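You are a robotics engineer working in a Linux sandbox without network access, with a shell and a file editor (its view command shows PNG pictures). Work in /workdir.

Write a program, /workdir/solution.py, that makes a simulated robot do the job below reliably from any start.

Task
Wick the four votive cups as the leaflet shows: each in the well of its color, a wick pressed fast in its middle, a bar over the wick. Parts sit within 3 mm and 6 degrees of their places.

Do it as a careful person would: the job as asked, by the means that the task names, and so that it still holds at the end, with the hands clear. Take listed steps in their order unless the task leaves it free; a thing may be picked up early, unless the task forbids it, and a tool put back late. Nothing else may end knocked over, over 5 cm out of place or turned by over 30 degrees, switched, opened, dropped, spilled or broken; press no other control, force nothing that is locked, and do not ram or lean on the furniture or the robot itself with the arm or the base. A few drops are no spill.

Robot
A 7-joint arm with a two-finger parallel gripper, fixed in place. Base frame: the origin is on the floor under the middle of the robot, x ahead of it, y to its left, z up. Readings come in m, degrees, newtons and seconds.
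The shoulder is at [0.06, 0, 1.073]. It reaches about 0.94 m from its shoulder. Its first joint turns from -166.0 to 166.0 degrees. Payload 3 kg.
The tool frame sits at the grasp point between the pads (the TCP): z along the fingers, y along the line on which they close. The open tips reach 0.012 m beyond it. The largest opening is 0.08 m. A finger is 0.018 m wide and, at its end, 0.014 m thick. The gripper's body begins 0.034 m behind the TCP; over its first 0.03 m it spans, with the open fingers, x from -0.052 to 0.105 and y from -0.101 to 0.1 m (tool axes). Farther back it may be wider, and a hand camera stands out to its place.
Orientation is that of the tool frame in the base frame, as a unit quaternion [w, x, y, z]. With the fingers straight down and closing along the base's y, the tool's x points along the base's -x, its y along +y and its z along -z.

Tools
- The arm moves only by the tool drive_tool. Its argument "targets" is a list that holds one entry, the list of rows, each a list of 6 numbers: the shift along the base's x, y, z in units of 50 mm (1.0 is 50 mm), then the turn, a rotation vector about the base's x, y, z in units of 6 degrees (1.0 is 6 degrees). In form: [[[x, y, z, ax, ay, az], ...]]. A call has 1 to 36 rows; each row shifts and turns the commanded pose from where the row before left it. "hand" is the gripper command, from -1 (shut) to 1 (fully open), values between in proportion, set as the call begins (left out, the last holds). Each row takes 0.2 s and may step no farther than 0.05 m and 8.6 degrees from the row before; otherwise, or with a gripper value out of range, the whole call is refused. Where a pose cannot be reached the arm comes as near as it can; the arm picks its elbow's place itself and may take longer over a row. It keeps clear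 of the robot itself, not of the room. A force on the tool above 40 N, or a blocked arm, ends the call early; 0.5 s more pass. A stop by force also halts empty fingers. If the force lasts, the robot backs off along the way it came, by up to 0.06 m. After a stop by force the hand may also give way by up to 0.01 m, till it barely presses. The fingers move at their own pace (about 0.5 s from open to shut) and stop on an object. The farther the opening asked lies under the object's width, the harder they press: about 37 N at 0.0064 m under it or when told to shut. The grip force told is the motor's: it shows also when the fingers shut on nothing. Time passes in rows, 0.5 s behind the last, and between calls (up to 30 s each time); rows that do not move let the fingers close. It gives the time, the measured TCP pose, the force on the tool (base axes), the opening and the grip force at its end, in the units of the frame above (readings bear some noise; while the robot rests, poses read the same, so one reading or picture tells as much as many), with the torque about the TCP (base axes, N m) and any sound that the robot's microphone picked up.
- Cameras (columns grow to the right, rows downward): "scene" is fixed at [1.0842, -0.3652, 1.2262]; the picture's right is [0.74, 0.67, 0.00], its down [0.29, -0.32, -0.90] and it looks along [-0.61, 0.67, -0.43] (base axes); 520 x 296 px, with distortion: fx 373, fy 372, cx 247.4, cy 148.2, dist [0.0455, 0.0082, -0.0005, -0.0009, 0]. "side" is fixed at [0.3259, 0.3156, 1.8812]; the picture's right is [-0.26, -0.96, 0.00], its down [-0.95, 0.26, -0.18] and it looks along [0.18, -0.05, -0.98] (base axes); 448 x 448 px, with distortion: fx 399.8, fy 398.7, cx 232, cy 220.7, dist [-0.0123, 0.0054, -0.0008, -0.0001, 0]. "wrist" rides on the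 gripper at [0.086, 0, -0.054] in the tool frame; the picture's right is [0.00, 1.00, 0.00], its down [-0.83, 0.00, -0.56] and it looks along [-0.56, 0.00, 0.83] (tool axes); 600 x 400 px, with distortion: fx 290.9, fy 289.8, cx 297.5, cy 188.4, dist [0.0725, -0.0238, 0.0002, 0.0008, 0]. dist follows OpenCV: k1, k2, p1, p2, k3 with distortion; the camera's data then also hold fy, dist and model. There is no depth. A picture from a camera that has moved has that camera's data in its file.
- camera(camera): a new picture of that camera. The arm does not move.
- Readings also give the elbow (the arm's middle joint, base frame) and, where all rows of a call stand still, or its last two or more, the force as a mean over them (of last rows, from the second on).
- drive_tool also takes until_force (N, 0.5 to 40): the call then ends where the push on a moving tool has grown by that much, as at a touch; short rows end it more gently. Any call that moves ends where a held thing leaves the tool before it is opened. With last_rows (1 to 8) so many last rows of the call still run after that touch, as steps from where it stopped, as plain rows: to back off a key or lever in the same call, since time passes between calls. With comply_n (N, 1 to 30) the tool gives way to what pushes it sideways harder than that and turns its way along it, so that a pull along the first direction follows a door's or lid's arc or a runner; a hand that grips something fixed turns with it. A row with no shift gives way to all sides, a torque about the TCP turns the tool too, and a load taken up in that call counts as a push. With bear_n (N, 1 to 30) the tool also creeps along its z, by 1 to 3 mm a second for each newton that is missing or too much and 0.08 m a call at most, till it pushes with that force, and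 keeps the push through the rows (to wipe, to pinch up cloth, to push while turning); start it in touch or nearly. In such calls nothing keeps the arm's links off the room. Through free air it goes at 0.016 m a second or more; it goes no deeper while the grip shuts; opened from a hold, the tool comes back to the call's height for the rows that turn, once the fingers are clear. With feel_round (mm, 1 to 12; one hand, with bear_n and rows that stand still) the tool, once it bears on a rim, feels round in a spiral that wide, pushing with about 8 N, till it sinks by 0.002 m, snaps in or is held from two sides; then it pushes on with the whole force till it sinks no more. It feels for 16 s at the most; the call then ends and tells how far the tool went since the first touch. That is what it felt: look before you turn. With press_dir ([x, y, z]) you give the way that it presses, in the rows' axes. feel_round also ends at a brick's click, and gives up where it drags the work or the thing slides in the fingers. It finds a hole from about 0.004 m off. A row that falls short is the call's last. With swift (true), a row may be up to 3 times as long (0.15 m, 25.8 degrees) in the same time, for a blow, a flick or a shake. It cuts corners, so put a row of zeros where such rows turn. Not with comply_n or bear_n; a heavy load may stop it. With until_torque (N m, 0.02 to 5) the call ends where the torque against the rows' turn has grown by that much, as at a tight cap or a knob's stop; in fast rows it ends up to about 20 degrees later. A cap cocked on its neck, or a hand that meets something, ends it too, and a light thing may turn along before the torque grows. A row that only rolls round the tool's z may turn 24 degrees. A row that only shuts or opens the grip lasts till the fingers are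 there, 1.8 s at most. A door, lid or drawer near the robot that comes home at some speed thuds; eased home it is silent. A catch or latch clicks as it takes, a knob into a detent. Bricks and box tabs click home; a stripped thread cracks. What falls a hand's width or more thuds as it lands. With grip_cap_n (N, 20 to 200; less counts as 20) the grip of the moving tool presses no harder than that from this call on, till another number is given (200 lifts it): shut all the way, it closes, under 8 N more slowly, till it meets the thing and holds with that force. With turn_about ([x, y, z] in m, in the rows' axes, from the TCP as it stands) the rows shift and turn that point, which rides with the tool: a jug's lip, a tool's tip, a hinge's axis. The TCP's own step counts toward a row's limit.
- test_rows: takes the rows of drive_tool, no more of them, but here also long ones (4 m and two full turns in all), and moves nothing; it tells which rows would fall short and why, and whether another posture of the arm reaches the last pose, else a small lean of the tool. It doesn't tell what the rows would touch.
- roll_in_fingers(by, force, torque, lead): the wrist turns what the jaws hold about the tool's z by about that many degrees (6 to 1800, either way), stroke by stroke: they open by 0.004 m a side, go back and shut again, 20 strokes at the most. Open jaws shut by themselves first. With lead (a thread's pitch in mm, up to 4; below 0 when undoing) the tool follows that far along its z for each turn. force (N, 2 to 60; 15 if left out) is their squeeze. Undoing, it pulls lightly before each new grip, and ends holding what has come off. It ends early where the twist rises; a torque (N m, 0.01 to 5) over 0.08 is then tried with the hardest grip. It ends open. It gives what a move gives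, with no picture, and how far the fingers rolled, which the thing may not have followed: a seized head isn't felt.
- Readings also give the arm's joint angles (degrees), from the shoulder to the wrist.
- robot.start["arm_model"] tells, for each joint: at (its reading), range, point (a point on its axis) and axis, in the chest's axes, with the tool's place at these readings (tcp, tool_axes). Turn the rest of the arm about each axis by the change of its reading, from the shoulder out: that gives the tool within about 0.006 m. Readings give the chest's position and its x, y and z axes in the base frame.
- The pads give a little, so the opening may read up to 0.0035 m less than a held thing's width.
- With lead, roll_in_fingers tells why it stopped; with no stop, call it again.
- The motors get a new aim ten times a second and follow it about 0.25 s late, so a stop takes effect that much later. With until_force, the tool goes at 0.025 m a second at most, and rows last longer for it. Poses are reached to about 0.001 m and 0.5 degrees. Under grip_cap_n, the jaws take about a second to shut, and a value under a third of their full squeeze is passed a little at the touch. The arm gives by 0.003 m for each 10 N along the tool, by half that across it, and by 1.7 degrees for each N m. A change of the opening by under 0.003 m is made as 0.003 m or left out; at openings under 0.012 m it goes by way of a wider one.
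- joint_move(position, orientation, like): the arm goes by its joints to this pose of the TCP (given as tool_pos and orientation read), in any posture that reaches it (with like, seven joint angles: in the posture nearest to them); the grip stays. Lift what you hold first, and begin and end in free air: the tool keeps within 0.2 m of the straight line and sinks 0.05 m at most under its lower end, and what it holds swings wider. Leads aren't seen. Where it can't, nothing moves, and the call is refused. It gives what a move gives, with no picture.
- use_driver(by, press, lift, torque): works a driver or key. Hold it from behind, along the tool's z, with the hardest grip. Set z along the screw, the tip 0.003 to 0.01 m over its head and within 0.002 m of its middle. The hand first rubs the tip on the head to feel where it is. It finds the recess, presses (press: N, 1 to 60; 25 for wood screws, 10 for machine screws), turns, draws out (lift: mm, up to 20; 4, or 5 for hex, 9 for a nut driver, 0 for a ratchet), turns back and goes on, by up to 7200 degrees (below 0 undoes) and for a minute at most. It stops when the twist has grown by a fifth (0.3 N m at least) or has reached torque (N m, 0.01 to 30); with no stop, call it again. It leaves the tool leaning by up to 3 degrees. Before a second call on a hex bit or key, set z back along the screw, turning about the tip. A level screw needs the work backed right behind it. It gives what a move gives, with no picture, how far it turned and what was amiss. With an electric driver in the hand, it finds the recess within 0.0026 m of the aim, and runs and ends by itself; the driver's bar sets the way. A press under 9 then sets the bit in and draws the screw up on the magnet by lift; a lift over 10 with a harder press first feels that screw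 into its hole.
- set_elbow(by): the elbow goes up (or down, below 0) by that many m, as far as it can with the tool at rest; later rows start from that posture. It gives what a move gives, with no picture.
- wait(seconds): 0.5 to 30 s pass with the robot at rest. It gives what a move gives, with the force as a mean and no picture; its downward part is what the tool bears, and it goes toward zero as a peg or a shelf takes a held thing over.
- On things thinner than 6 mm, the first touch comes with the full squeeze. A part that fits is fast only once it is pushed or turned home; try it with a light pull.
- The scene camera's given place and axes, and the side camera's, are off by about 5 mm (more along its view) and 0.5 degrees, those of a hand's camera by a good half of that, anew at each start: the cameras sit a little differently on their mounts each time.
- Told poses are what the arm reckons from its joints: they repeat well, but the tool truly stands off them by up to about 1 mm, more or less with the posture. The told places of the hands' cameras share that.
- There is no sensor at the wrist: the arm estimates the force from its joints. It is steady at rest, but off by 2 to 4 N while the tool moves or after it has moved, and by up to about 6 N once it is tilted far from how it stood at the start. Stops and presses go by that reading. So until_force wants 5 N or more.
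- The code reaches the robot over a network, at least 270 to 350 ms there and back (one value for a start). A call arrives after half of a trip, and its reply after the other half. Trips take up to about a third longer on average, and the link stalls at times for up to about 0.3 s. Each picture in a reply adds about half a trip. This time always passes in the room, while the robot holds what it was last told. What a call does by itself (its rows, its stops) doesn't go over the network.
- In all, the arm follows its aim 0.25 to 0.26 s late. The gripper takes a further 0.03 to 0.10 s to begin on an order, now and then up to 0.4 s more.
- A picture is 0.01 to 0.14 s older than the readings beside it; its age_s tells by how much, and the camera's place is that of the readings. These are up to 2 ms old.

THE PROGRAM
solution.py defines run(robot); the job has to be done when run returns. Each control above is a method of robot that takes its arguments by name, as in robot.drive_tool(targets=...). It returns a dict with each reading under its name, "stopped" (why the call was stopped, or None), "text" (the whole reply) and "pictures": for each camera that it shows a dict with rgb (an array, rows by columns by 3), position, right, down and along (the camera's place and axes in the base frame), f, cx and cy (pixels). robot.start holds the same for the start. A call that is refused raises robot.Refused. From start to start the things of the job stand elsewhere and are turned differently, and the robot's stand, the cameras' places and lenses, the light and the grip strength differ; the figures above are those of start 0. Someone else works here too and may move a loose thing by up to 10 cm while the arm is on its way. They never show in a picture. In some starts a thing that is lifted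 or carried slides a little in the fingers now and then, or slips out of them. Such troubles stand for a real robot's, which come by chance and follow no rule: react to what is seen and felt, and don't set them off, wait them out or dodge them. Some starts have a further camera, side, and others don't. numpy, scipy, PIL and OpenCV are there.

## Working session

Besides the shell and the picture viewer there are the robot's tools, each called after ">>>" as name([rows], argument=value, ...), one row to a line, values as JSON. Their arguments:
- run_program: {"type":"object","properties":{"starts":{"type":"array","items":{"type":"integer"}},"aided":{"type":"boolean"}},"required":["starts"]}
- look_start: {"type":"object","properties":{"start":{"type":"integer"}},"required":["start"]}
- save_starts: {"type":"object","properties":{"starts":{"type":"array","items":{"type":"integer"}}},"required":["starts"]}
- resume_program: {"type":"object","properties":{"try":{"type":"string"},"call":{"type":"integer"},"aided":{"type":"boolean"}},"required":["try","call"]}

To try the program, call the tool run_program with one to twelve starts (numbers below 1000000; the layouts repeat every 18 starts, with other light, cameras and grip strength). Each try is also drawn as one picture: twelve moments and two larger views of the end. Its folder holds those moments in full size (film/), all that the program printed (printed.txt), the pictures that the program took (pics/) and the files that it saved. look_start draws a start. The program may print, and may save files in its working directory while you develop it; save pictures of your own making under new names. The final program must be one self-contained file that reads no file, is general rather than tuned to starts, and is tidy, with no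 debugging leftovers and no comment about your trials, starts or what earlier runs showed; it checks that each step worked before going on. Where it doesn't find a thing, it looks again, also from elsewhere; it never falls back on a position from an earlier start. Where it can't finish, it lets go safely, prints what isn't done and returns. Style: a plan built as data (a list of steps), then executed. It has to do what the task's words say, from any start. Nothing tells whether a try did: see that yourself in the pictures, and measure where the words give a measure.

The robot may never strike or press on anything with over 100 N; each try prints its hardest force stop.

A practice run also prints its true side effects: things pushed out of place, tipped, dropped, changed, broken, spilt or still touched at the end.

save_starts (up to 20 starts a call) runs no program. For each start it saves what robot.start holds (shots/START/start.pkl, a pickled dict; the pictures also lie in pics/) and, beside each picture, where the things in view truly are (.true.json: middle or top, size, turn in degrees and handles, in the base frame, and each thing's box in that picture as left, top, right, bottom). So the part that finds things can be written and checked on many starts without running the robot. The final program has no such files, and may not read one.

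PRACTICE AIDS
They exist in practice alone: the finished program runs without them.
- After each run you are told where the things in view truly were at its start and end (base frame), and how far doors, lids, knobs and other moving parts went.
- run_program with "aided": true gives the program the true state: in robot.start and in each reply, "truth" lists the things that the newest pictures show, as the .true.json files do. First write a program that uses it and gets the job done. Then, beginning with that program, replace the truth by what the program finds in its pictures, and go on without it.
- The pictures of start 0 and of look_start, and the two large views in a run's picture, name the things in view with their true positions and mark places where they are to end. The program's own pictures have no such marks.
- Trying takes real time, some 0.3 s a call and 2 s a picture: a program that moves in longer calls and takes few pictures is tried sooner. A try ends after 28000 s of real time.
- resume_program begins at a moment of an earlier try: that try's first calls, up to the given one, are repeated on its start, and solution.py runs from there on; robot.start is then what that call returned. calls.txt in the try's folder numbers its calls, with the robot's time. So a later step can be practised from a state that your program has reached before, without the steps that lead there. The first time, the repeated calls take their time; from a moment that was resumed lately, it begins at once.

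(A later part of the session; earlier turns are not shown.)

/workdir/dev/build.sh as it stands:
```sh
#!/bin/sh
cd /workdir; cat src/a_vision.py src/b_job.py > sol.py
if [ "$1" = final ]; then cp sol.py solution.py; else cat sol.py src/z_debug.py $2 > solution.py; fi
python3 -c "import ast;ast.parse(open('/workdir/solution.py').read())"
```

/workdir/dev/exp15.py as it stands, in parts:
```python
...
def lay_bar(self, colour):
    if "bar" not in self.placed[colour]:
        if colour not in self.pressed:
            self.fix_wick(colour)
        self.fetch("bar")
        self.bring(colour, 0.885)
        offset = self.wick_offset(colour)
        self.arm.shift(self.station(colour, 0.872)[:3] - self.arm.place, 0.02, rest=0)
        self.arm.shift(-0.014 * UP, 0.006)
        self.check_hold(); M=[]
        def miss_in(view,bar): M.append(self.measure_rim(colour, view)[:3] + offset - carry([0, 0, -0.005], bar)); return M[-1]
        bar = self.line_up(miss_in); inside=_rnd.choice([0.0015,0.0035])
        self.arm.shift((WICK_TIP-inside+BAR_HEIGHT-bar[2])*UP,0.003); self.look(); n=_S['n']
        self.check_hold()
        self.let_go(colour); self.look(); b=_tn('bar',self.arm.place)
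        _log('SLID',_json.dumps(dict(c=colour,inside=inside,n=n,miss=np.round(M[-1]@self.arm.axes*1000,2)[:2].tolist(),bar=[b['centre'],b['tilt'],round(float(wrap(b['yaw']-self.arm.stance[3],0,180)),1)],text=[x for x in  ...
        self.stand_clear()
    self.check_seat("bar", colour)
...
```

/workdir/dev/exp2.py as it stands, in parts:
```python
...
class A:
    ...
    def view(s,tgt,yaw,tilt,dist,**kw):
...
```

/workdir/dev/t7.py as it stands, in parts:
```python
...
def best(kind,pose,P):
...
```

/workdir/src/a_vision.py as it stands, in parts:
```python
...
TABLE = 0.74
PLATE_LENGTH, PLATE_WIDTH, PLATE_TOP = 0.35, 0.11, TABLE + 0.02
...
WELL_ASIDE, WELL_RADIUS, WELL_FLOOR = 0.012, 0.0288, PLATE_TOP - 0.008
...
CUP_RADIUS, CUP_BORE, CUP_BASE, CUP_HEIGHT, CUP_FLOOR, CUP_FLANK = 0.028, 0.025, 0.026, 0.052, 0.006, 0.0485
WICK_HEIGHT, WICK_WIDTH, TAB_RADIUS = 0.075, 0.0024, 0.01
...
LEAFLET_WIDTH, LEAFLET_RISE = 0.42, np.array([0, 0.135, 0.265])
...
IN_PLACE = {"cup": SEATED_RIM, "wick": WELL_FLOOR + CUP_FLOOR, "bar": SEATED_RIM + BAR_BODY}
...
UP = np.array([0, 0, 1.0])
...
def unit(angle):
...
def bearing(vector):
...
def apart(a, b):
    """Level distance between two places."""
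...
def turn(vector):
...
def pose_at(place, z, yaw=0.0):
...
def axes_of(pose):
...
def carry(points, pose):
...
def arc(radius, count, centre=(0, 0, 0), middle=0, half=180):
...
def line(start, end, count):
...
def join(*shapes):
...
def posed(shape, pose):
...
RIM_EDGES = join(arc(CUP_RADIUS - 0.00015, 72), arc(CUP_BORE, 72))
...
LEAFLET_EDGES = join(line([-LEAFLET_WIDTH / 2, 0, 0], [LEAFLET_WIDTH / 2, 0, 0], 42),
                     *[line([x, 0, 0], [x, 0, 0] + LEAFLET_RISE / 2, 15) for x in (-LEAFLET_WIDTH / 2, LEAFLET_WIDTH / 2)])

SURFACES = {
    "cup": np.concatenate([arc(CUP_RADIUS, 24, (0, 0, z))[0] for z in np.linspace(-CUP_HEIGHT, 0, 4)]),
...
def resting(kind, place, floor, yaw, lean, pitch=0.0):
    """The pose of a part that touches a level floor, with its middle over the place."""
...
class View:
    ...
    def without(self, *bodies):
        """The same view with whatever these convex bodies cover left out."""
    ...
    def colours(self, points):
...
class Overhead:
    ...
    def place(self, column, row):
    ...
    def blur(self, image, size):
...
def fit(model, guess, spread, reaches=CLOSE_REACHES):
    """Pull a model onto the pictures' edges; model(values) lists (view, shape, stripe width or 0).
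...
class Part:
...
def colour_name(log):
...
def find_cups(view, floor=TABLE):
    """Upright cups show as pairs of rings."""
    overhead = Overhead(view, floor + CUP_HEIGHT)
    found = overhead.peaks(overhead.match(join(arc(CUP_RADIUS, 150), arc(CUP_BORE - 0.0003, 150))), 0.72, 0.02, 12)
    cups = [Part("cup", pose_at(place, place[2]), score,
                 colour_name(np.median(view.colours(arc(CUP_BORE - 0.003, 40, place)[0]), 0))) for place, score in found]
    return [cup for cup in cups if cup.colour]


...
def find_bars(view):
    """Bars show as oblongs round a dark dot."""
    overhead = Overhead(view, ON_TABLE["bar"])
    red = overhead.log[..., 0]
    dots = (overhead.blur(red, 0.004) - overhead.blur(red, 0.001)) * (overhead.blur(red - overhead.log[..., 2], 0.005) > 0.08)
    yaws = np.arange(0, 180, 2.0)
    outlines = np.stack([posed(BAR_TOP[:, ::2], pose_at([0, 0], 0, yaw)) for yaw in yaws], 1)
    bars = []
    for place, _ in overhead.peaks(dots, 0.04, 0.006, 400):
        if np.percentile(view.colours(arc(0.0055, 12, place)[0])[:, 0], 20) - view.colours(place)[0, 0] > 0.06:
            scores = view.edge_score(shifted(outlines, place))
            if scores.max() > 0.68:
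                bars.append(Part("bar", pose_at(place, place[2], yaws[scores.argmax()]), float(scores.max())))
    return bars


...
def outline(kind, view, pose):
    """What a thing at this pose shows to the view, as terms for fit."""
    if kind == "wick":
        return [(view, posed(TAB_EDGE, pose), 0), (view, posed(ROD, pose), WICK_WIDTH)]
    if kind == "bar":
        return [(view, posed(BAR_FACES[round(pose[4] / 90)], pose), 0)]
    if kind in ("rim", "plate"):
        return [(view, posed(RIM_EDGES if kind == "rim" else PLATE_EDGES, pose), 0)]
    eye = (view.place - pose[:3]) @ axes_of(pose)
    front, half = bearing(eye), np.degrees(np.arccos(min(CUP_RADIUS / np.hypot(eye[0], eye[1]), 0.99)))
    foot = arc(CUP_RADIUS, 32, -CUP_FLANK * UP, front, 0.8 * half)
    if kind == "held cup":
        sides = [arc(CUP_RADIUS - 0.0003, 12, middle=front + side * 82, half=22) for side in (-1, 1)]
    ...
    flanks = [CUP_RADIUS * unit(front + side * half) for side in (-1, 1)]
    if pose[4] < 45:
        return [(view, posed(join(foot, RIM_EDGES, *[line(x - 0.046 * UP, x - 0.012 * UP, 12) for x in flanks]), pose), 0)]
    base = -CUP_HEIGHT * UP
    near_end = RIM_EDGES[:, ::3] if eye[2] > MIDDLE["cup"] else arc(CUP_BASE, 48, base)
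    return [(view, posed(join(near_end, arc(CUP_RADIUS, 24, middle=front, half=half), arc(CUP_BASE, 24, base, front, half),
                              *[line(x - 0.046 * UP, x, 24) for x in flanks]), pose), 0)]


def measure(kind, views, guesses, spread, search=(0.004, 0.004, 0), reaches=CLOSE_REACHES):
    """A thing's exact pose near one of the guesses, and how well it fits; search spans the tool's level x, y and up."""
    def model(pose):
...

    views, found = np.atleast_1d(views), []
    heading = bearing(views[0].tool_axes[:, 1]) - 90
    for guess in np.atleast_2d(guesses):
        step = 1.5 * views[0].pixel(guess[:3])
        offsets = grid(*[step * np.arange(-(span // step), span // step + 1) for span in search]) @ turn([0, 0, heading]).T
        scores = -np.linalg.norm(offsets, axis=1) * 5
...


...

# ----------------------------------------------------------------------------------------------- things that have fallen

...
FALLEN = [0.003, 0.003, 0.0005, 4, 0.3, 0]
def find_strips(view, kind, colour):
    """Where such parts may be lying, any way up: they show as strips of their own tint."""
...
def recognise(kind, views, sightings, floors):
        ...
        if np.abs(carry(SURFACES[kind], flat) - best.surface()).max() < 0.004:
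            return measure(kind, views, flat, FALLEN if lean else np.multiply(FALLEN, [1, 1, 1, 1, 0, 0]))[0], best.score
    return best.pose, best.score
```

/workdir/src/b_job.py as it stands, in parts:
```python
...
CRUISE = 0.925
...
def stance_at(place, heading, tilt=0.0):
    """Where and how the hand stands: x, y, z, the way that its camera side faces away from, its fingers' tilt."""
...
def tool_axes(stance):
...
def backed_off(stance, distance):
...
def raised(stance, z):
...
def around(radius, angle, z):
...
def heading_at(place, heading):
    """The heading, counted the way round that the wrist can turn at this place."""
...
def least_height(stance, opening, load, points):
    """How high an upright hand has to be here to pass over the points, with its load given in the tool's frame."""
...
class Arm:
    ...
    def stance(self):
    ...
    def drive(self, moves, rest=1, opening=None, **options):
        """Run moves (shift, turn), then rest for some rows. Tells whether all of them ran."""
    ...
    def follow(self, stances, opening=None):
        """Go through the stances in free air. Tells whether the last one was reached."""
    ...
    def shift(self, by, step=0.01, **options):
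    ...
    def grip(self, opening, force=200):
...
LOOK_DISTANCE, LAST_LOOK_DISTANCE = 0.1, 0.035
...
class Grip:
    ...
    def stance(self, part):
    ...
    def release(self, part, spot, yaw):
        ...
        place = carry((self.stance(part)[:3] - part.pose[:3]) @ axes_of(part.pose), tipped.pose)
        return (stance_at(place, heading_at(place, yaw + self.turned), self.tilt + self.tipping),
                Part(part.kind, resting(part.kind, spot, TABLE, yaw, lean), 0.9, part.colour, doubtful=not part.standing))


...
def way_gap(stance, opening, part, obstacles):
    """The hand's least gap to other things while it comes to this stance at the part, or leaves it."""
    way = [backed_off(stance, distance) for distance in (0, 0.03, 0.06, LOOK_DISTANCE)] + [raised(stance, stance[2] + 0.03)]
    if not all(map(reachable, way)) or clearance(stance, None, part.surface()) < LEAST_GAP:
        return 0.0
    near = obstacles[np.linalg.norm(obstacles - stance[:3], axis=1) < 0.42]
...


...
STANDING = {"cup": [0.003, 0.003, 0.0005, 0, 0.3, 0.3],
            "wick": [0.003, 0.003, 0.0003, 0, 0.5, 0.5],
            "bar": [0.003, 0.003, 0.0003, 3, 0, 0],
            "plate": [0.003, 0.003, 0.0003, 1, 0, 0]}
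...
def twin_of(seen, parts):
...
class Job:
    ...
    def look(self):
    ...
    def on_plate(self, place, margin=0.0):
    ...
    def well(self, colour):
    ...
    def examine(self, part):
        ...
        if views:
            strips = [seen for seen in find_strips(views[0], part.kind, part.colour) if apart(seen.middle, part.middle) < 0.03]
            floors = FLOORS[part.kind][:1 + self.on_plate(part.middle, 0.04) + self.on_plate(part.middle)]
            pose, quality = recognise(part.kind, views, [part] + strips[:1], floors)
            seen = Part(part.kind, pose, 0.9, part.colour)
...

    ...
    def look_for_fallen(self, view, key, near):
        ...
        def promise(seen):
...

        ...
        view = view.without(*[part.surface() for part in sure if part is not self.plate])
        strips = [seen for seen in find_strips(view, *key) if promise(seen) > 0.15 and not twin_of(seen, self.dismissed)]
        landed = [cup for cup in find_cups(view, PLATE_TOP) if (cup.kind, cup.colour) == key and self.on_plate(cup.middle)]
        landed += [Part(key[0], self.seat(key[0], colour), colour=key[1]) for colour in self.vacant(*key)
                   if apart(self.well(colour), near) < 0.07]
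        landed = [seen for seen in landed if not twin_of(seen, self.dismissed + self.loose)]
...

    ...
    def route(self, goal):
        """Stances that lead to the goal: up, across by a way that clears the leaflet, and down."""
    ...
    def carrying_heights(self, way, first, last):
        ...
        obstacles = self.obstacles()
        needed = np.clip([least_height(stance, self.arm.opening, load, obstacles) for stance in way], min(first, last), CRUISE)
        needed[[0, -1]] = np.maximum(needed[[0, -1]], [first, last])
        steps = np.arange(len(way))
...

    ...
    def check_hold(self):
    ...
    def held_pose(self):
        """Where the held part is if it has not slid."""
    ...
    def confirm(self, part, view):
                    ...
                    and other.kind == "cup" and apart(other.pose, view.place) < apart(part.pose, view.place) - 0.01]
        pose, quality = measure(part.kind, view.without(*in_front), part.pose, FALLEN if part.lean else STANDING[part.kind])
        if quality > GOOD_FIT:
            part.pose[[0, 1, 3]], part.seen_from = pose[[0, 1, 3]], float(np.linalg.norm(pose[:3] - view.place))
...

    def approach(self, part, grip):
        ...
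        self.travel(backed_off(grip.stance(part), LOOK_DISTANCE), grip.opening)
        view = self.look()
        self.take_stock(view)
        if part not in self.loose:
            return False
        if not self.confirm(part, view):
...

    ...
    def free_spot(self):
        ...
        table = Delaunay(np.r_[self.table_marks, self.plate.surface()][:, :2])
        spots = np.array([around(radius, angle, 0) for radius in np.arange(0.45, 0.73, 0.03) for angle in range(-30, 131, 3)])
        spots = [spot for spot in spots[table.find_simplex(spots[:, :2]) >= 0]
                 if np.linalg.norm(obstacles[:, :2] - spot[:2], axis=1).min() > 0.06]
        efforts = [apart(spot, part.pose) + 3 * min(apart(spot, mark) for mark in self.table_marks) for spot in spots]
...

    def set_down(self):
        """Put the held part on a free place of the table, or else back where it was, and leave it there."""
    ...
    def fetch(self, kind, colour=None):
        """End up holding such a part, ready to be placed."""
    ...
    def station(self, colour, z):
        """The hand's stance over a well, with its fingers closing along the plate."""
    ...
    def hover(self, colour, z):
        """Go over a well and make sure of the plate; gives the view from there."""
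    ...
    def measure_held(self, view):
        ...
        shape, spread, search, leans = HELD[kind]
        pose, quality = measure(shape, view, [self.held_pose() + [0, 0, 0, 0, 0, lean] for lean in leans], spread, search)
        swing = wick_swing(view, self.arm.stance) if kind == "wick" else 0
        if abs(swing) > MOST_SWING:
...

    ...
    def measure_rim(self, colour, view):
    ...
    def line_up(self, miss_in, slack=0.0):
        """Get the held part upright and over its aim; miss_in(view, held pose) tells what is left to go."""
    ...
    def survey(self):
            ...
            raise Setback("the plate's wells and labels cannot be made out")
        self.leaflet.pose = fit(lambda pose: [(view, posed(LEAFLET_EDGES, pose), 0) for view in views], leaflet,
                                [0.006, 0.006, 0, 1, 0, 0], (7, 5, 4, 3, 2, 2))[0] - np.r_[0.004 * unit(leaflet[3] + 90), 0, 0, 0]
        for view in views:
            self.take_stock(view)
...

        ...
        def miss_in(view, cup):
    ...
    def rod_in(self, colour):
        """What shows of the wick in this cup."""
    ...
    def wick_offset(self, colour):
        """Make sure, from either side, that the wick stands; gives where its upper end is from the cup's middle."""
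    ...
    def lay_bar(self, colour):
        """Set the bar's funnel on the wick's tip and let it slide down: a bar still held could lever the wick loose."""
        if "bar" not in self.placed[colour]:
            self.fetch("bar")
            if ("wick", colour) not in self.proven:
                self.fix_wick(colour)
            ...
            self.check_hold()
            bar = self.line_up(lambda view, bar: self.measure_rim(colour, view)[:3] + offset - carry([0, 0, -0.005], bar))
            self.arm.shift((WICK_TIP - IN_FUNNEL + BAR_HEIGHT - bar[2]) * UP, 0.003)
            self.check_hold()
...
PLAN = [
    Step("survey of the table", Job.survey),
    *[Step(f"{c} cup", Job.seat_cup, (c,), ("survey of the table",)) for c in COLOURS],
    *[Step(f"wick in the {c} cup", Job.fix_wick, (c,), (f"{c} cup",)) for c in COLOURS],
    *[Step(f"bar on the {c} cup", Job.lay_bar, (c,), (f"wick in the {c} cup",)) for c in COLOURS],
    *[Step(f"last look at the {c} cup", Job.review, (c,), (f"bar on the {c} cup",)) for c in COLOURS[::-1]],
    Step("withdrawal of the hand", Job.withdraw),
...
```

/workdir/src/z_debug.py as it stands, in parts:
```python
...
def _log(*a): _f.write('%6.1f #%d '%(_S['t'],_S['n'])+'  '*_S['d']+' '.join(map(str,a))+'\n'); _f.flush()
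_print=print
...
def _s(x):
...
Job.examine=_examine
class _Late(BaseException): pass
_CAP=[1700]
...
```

View /tmp/a.png

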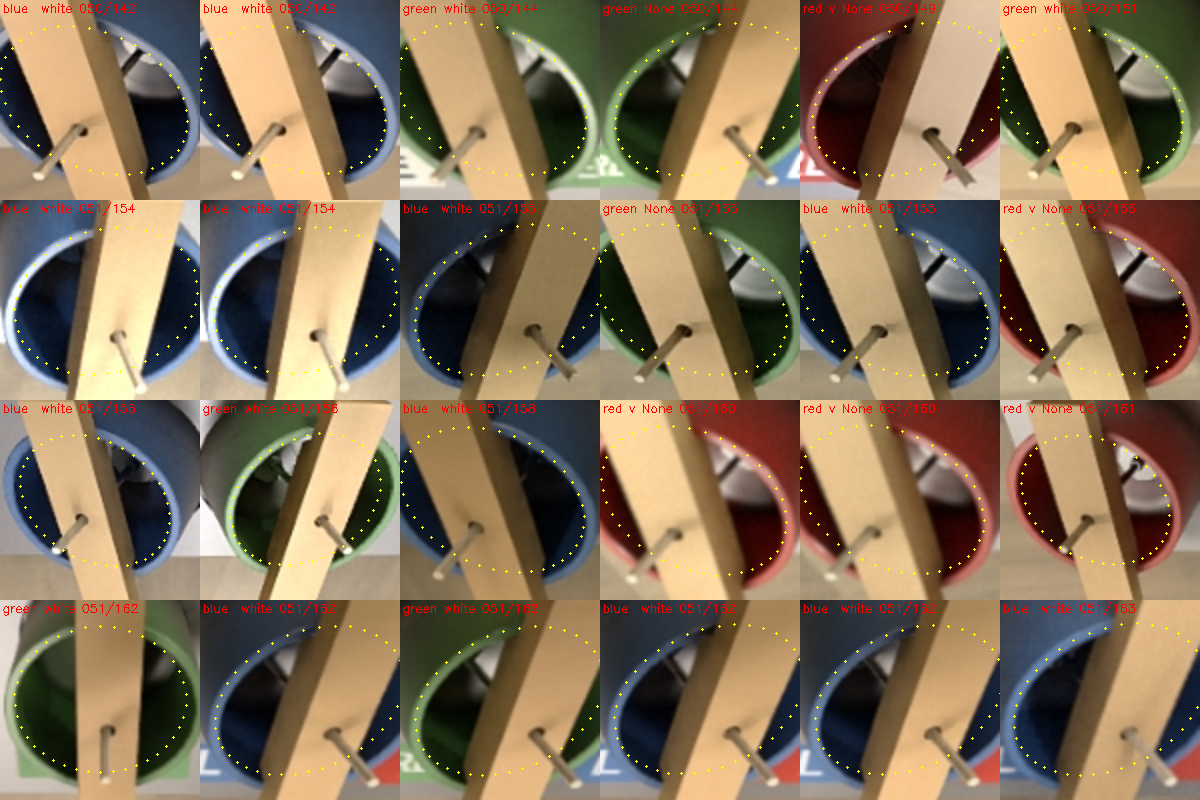

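```bash
cd /workdir && cat > dev/edit13.py <<'E'
def sub(f,a,b):
    s=open(f).read(); assert s.count(a)==1,(a,s.count(a)); open(f,'w').write(s.replace(a,b))
A,B='src/a_vision.py','src/b_job.py'
sub(A,'''                     *[line([x, 0, 0], [x, 0, 0] + LEAFLET_RISE / 2, 15) for x in (-LEAFLET_WIDTH / 2, LEAFLET_WIDTH / 2)])
''','''                     *[line([x, 0, 0], [x, 0, 0] + LEAFLET_RISE / 2, 15)
                       for x in (-LEAFLET_WIDTH / 2, LEAFLET_WIDTH / 2)])
''')
sub(A,'''    cups = [Part("cup", pose_at(place, place[2]), score,
                 colour_name(np.median(view.colours(arc(CUP_BORE - 0.003, 40, place)[0]), 0))) for place, score in found]
    return [cup for cup in cups if cup.colour]
''','''    cups = [Part("cup", pose_at(place, place[2]), score) for place, score in found]
    for cup in cups:
        cup.colour = colour_name(np.median(view.colours(arc(CUP_BORE - 0.003, 40, cup.pose[:3])[0]), 0))
    return [cup for cup in cups if cup.colour]
''')
sub(A,'''    dots = (overhead.blur(red, 0.004) - overhead.blur(red, 0.001)) * (overhead.blur(red - overhead.log[..., 2], 0.005) > 0.08)
''','''    wooden = overhead.blur(red - overhead.log[..., 2], 0.005) > 0.08
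    dots = (overhead.blur(red, 0.004) - overhead.blur(red, 0.001)) * wooden
''')
sub(A,'''        return [(view, posed(join(foot, RIM_EDGES, *[line(x - 0.046 * UP, x - 0.012 * UP, 12) for x in flanks]), pose), 0)]
''','''        sides = [line(x - 0.046 * UP, x - 0.012 * UP, 12) for x in flanks]
        return [(view, posed(join(foot, RIM_EDGES, *sides), pose), 0)]
''')
sub(A,'''    return [(view, posed(join(near_end, arc(CUP_RADIUS, 24, middle=front, half=half), arc(CUP_BASE, 24, base, front, half),
                              *[line(x - 0.046 * UP, x, 24) for x in flanks]), pose), 0)]
''','''    ends = arc(CUP_RADIUS, 24, middle=front, half=half), arc(CUP_BASE, 24, base, front, half)
    return [(view, posed(join(near_end, *ends, *[line(x - 0.046 * UP, x, 24) for x in flanks]), pose), 0)]
''')
sub(A,'''    heading = bearing(views[0].tool_axes[:, 1]) - 90
''','''    heading = turn([0, 0, bearing(views[0].tool_axes[:, 1]) - 90])
''')
sub(A,"for span in search]) @ turn([0, 0, heading]).T","for span in search]) @ heading.T")
sub(A,"# ----------------------------------------------------------------------------------------------- things that have fallen","# --------------------------------------------------------------------------------------------- things that have fallen")
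sub(A,'''            return measure(kind, views, flat, FALLEN if lean else np.multiply(FALLEN, [1, 1, 1, 1, 0, 0]))[0], best.score
''','''            return measure(kind, views, flat, FALLEN if lean else [*FALLEN[:4], 0, 0])[0], best.score
''')
sub(B,'''        return (stance_at(place, heading_at(place, yaw + self.turned), self.tilt + self.tipping),
                Part(part.kind, resting(part.kind, spot, TABLE, yaw, lean), 0.9, part.colour, doubtful=not part.standing))
''','''        laid = Part(part.kind, resting(part.kind, spot, TABLE, yaw, lean), 0.9, part.colour, doubtful=not part.standing)
        return stance_at(place, heading_at(place, yaw + self.turned), self.tilt + self.tipping), laid
''')
sub(B,'''    way = [backed_off(stance, distance) for distance in (0, 0.03, 0.06, LOOK_DISTANCE)] + [raised(stance, stance[2] + 0.03)]
''','''    way = [backed_off(stance, distance) for distance in (0, 0.03, 0.06, LOOK_DISTANCE)]
    way.append(raised(stance, stance[2] + 0.03))
''')
sub(B,'''            strips = [seen for seen in find_strips(views[0], part.kind, part.colour) if apart(seen.middle, part.middle) < 0.03]
''','''            strips = [seen for seen in find_strips(views[0], part.kind, part.colour)
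                      if apart(seen.middle, part.middle) < 0.03]
''')
sub(B,'''        strips = [seen for seen in find_strips(view, *key) if promise(seen) > 0.15 and not twin_of(seen, self.dismissed)]
        landed = [cup for cup in find_cups(view, PLATE_TOP) if (cup.kind, cup.colour) == key and self.on_plate(cup.middle)]
''','''        strips = [seen for seen in find_strips(view, *key)
                  if promise(seen) > 0.15 and not twin_of(seen, self.dismissed)]
        landed = [cup for cup in find_cups(view, PLATE_TOP) if cup.colour == key[1] and self.on_plate(cup.middle)]
''')
sub(B,'''        needed = np.clip([least_height(stance, self.arm.opening, load, obstacles) for stance in way], min(first, last), CRUISE)
''','''        needed = [least_height(stance, self.arm.opening, load, obstacles) for stance in way]
        needed = np.clip(needed, min(first, last), CRUISE)
''')
sub(B,'''        pose, quality = measure(part.kind, view.without(*in_front), part.pose, FALLEN if part.lean else STANDING[part.kind])
''','''        spread = FALLEN if part.lean else STANDING[part.kind]
        pose, quality = measure(part.kind, view.without(*in_front), part.pose, spread)
''')
sub(B,'''        spots = np.array([around(radius, angle, 0) for radius in np.arange(0.45, 0.73, 0.03) for angle in range(-30, 131, 3)])
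''','''        spots = np.array([around(radius, angle, 0)
                          for radius in np.arange(0.45, 0.73, 0.03) for angle in range(-30, 131, 3)])
''')
sub(B,'''        pose, quality = measure(shape, view, [self.held_pose() + [0, 0, 0, 0, 0, lean] for lean in leans], spread, search)
''','''        guesses = [self.held_pose() + [0, 0, 0, 0, 0, lean] for lean in leans]
        pose, quality = measure(shape, view, guesses, spread, search)
''')
sub(B,'''        self.leaflet.pose = fit(lambda pose: [(view, posed(LEAFLET_EDGES, pose), 0) for view in views], leaflet,
                                [0.006, 0.006, 0, 1, 0, 0], (7, 5, 4, 3, 2, 2))[0] - np.r_[0.004 * unit(leaflet[3] + 90), 0, 0, 0]
''','''        self.leaflet.pose, _ = fit(lambda pose: [(view, posed(LEAFLET_EDGES, pose), 0) for view in views], leaflet,
                                   [0.006, 0.006, 0, 1, 0, 0], (7, 5, 4, 3, 2, 2))
        self.leaflet.pose[:3] -= 0.004 * unit(leaflet[3] + 90)
''')
sub(B,'''            view = self.look()
            wick, _ = fit(lambda pose: [(view, posed(self.rod_in(colour), pose), WICK_WIDTH)],
                          pose_at(self.arm.place + in_hand, IN_PLACE["wick"]), [0.001, 0.001, 0, 0, 0, 0], (6, 4, 3, 2, 1.5))
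''','''            view, guess = self.look(), pose_at(self.arm.place + in_hand, IN_PLACE["wick"])
            wick, _ = fit(lambda pose: [(view, posed(self.rod_in(colour), pose), WICK_WIDTH)], guess,
                          [0.001, 0.001, 0, 0, 0, 0], (6, 4, 3, 2, 1.5))
''')
sub(B,'''        if "bar" not in self.placed[colour]:
            self.fetch("bar")
''','''        def miss_in(view, bar):
            return self.measure_rim(colour, view)[:3] + offset - carry([0, 0, -0.005], bar)

        if "bar" not in self.placed[colour]:
            self.fetch("bar")
''')
sub(B,'''            bar = self.line_up(lambda view, bar: self.measure_rim(colour, view)[:3] + offset - carry([0, 0, -0.005], bar))
''','''            bar = self.line_up(miss_in)
''')
E
python3 dev/edit13.py && sh dev/build.sh final; awk 'length>120{print FNR": "$0}' sol.py; grep -n "^# ---" sol.py | awk '{print length($0)}' | tr '\n' ' '; python3 -c "import sol"
cat > dev/drop3.py <<'E'


# ---- bench: of each kind one part is let fall at a random point of its way; cups half of the time over the plate; no pressing
_CAP[0]=1250
_rng=np.random.default_rng(int(_time.time()*1e6)%2**31); _N={'cup':0,'wick':0,'bar':0}; _E={k:_rng.integers(1,5) for k in _N}
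def _mf(self,c):
    if self.held: self.set_down()
    self.hover(c,0.885); self.wick_offset(c); return True
Job.make_fast=_mf
PLAN[:]=[s for s in PLAN if 'last look' not in s.name]
_bring=Job.bring
def _drop(self,c):
    a=self.arm; k=self.held.kind; a.drive([],rest=3,opening=0.08); a.grip(0); self.look()
    t=min((t for t in _S['truth'] if k in t['name']),key=lambda t:np.linalg.norm(np.subtract(t['centre'],a.place)),default=None)
    _log('DROP',k,c,_s(a.stance),t and (np.round((t['centre']-self.well(c))@axes_of(self.plate.pose)*1000),t['tilt'])); self.check_hold()
def _bring2(self,c,z):
    k=self.held.kind; _N[k]+=1; a=self.arm
    if _N[k]==_E[k]:
        if k=='cup' and _rng.random()<0.5:
            _bring(self,c,z); a.shift(_rng.uniform(0.02,0.045)*unit(self.plate.pose[3]+_rng.choice([-90,90])+_rng.uniform(-25,25)))
        else:
            across=unit(self.plate.pose[3]+90); side=np.sign((a.place-self.plate.pose[:3])@across)
            beside=self.station(c,z)+np.r_[(0.1*side-WELL_ASIDE)*across,0,0]
            way=[w for w in self.route(beside) if not self.on_plate(w[:3],0.03)]
            if way: a.follow(way[:1+int(_rng.uniform(0.2,1)*len(way))])
        _drop(self,c)
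    _bring(self,c,z)
Job.bring=_bring2
E
sh dev/build.sh x dev/drop3.py
```

```text
122 122 123 123 123 123 123 123 123 124 
```

```bash
cd /workdir && python3 - <<'E'
s=open('src/z_debug.py').read()
s=s.replace("class _Late(","""_bo=Job.break_off
def _bo2(self):
    import sys
    if not isinstance(sys.exc_info()[1],Setback): _log('FAULT',_tb.format_exc()); _print('FAULT')
    _bo(self)
Job.break_off=_bo2
class _Late(""")
open('src/z_debug.py','w').write(s)
E
sh dev/build.sh x dev/drop3.py
```

```text
(no output)
```

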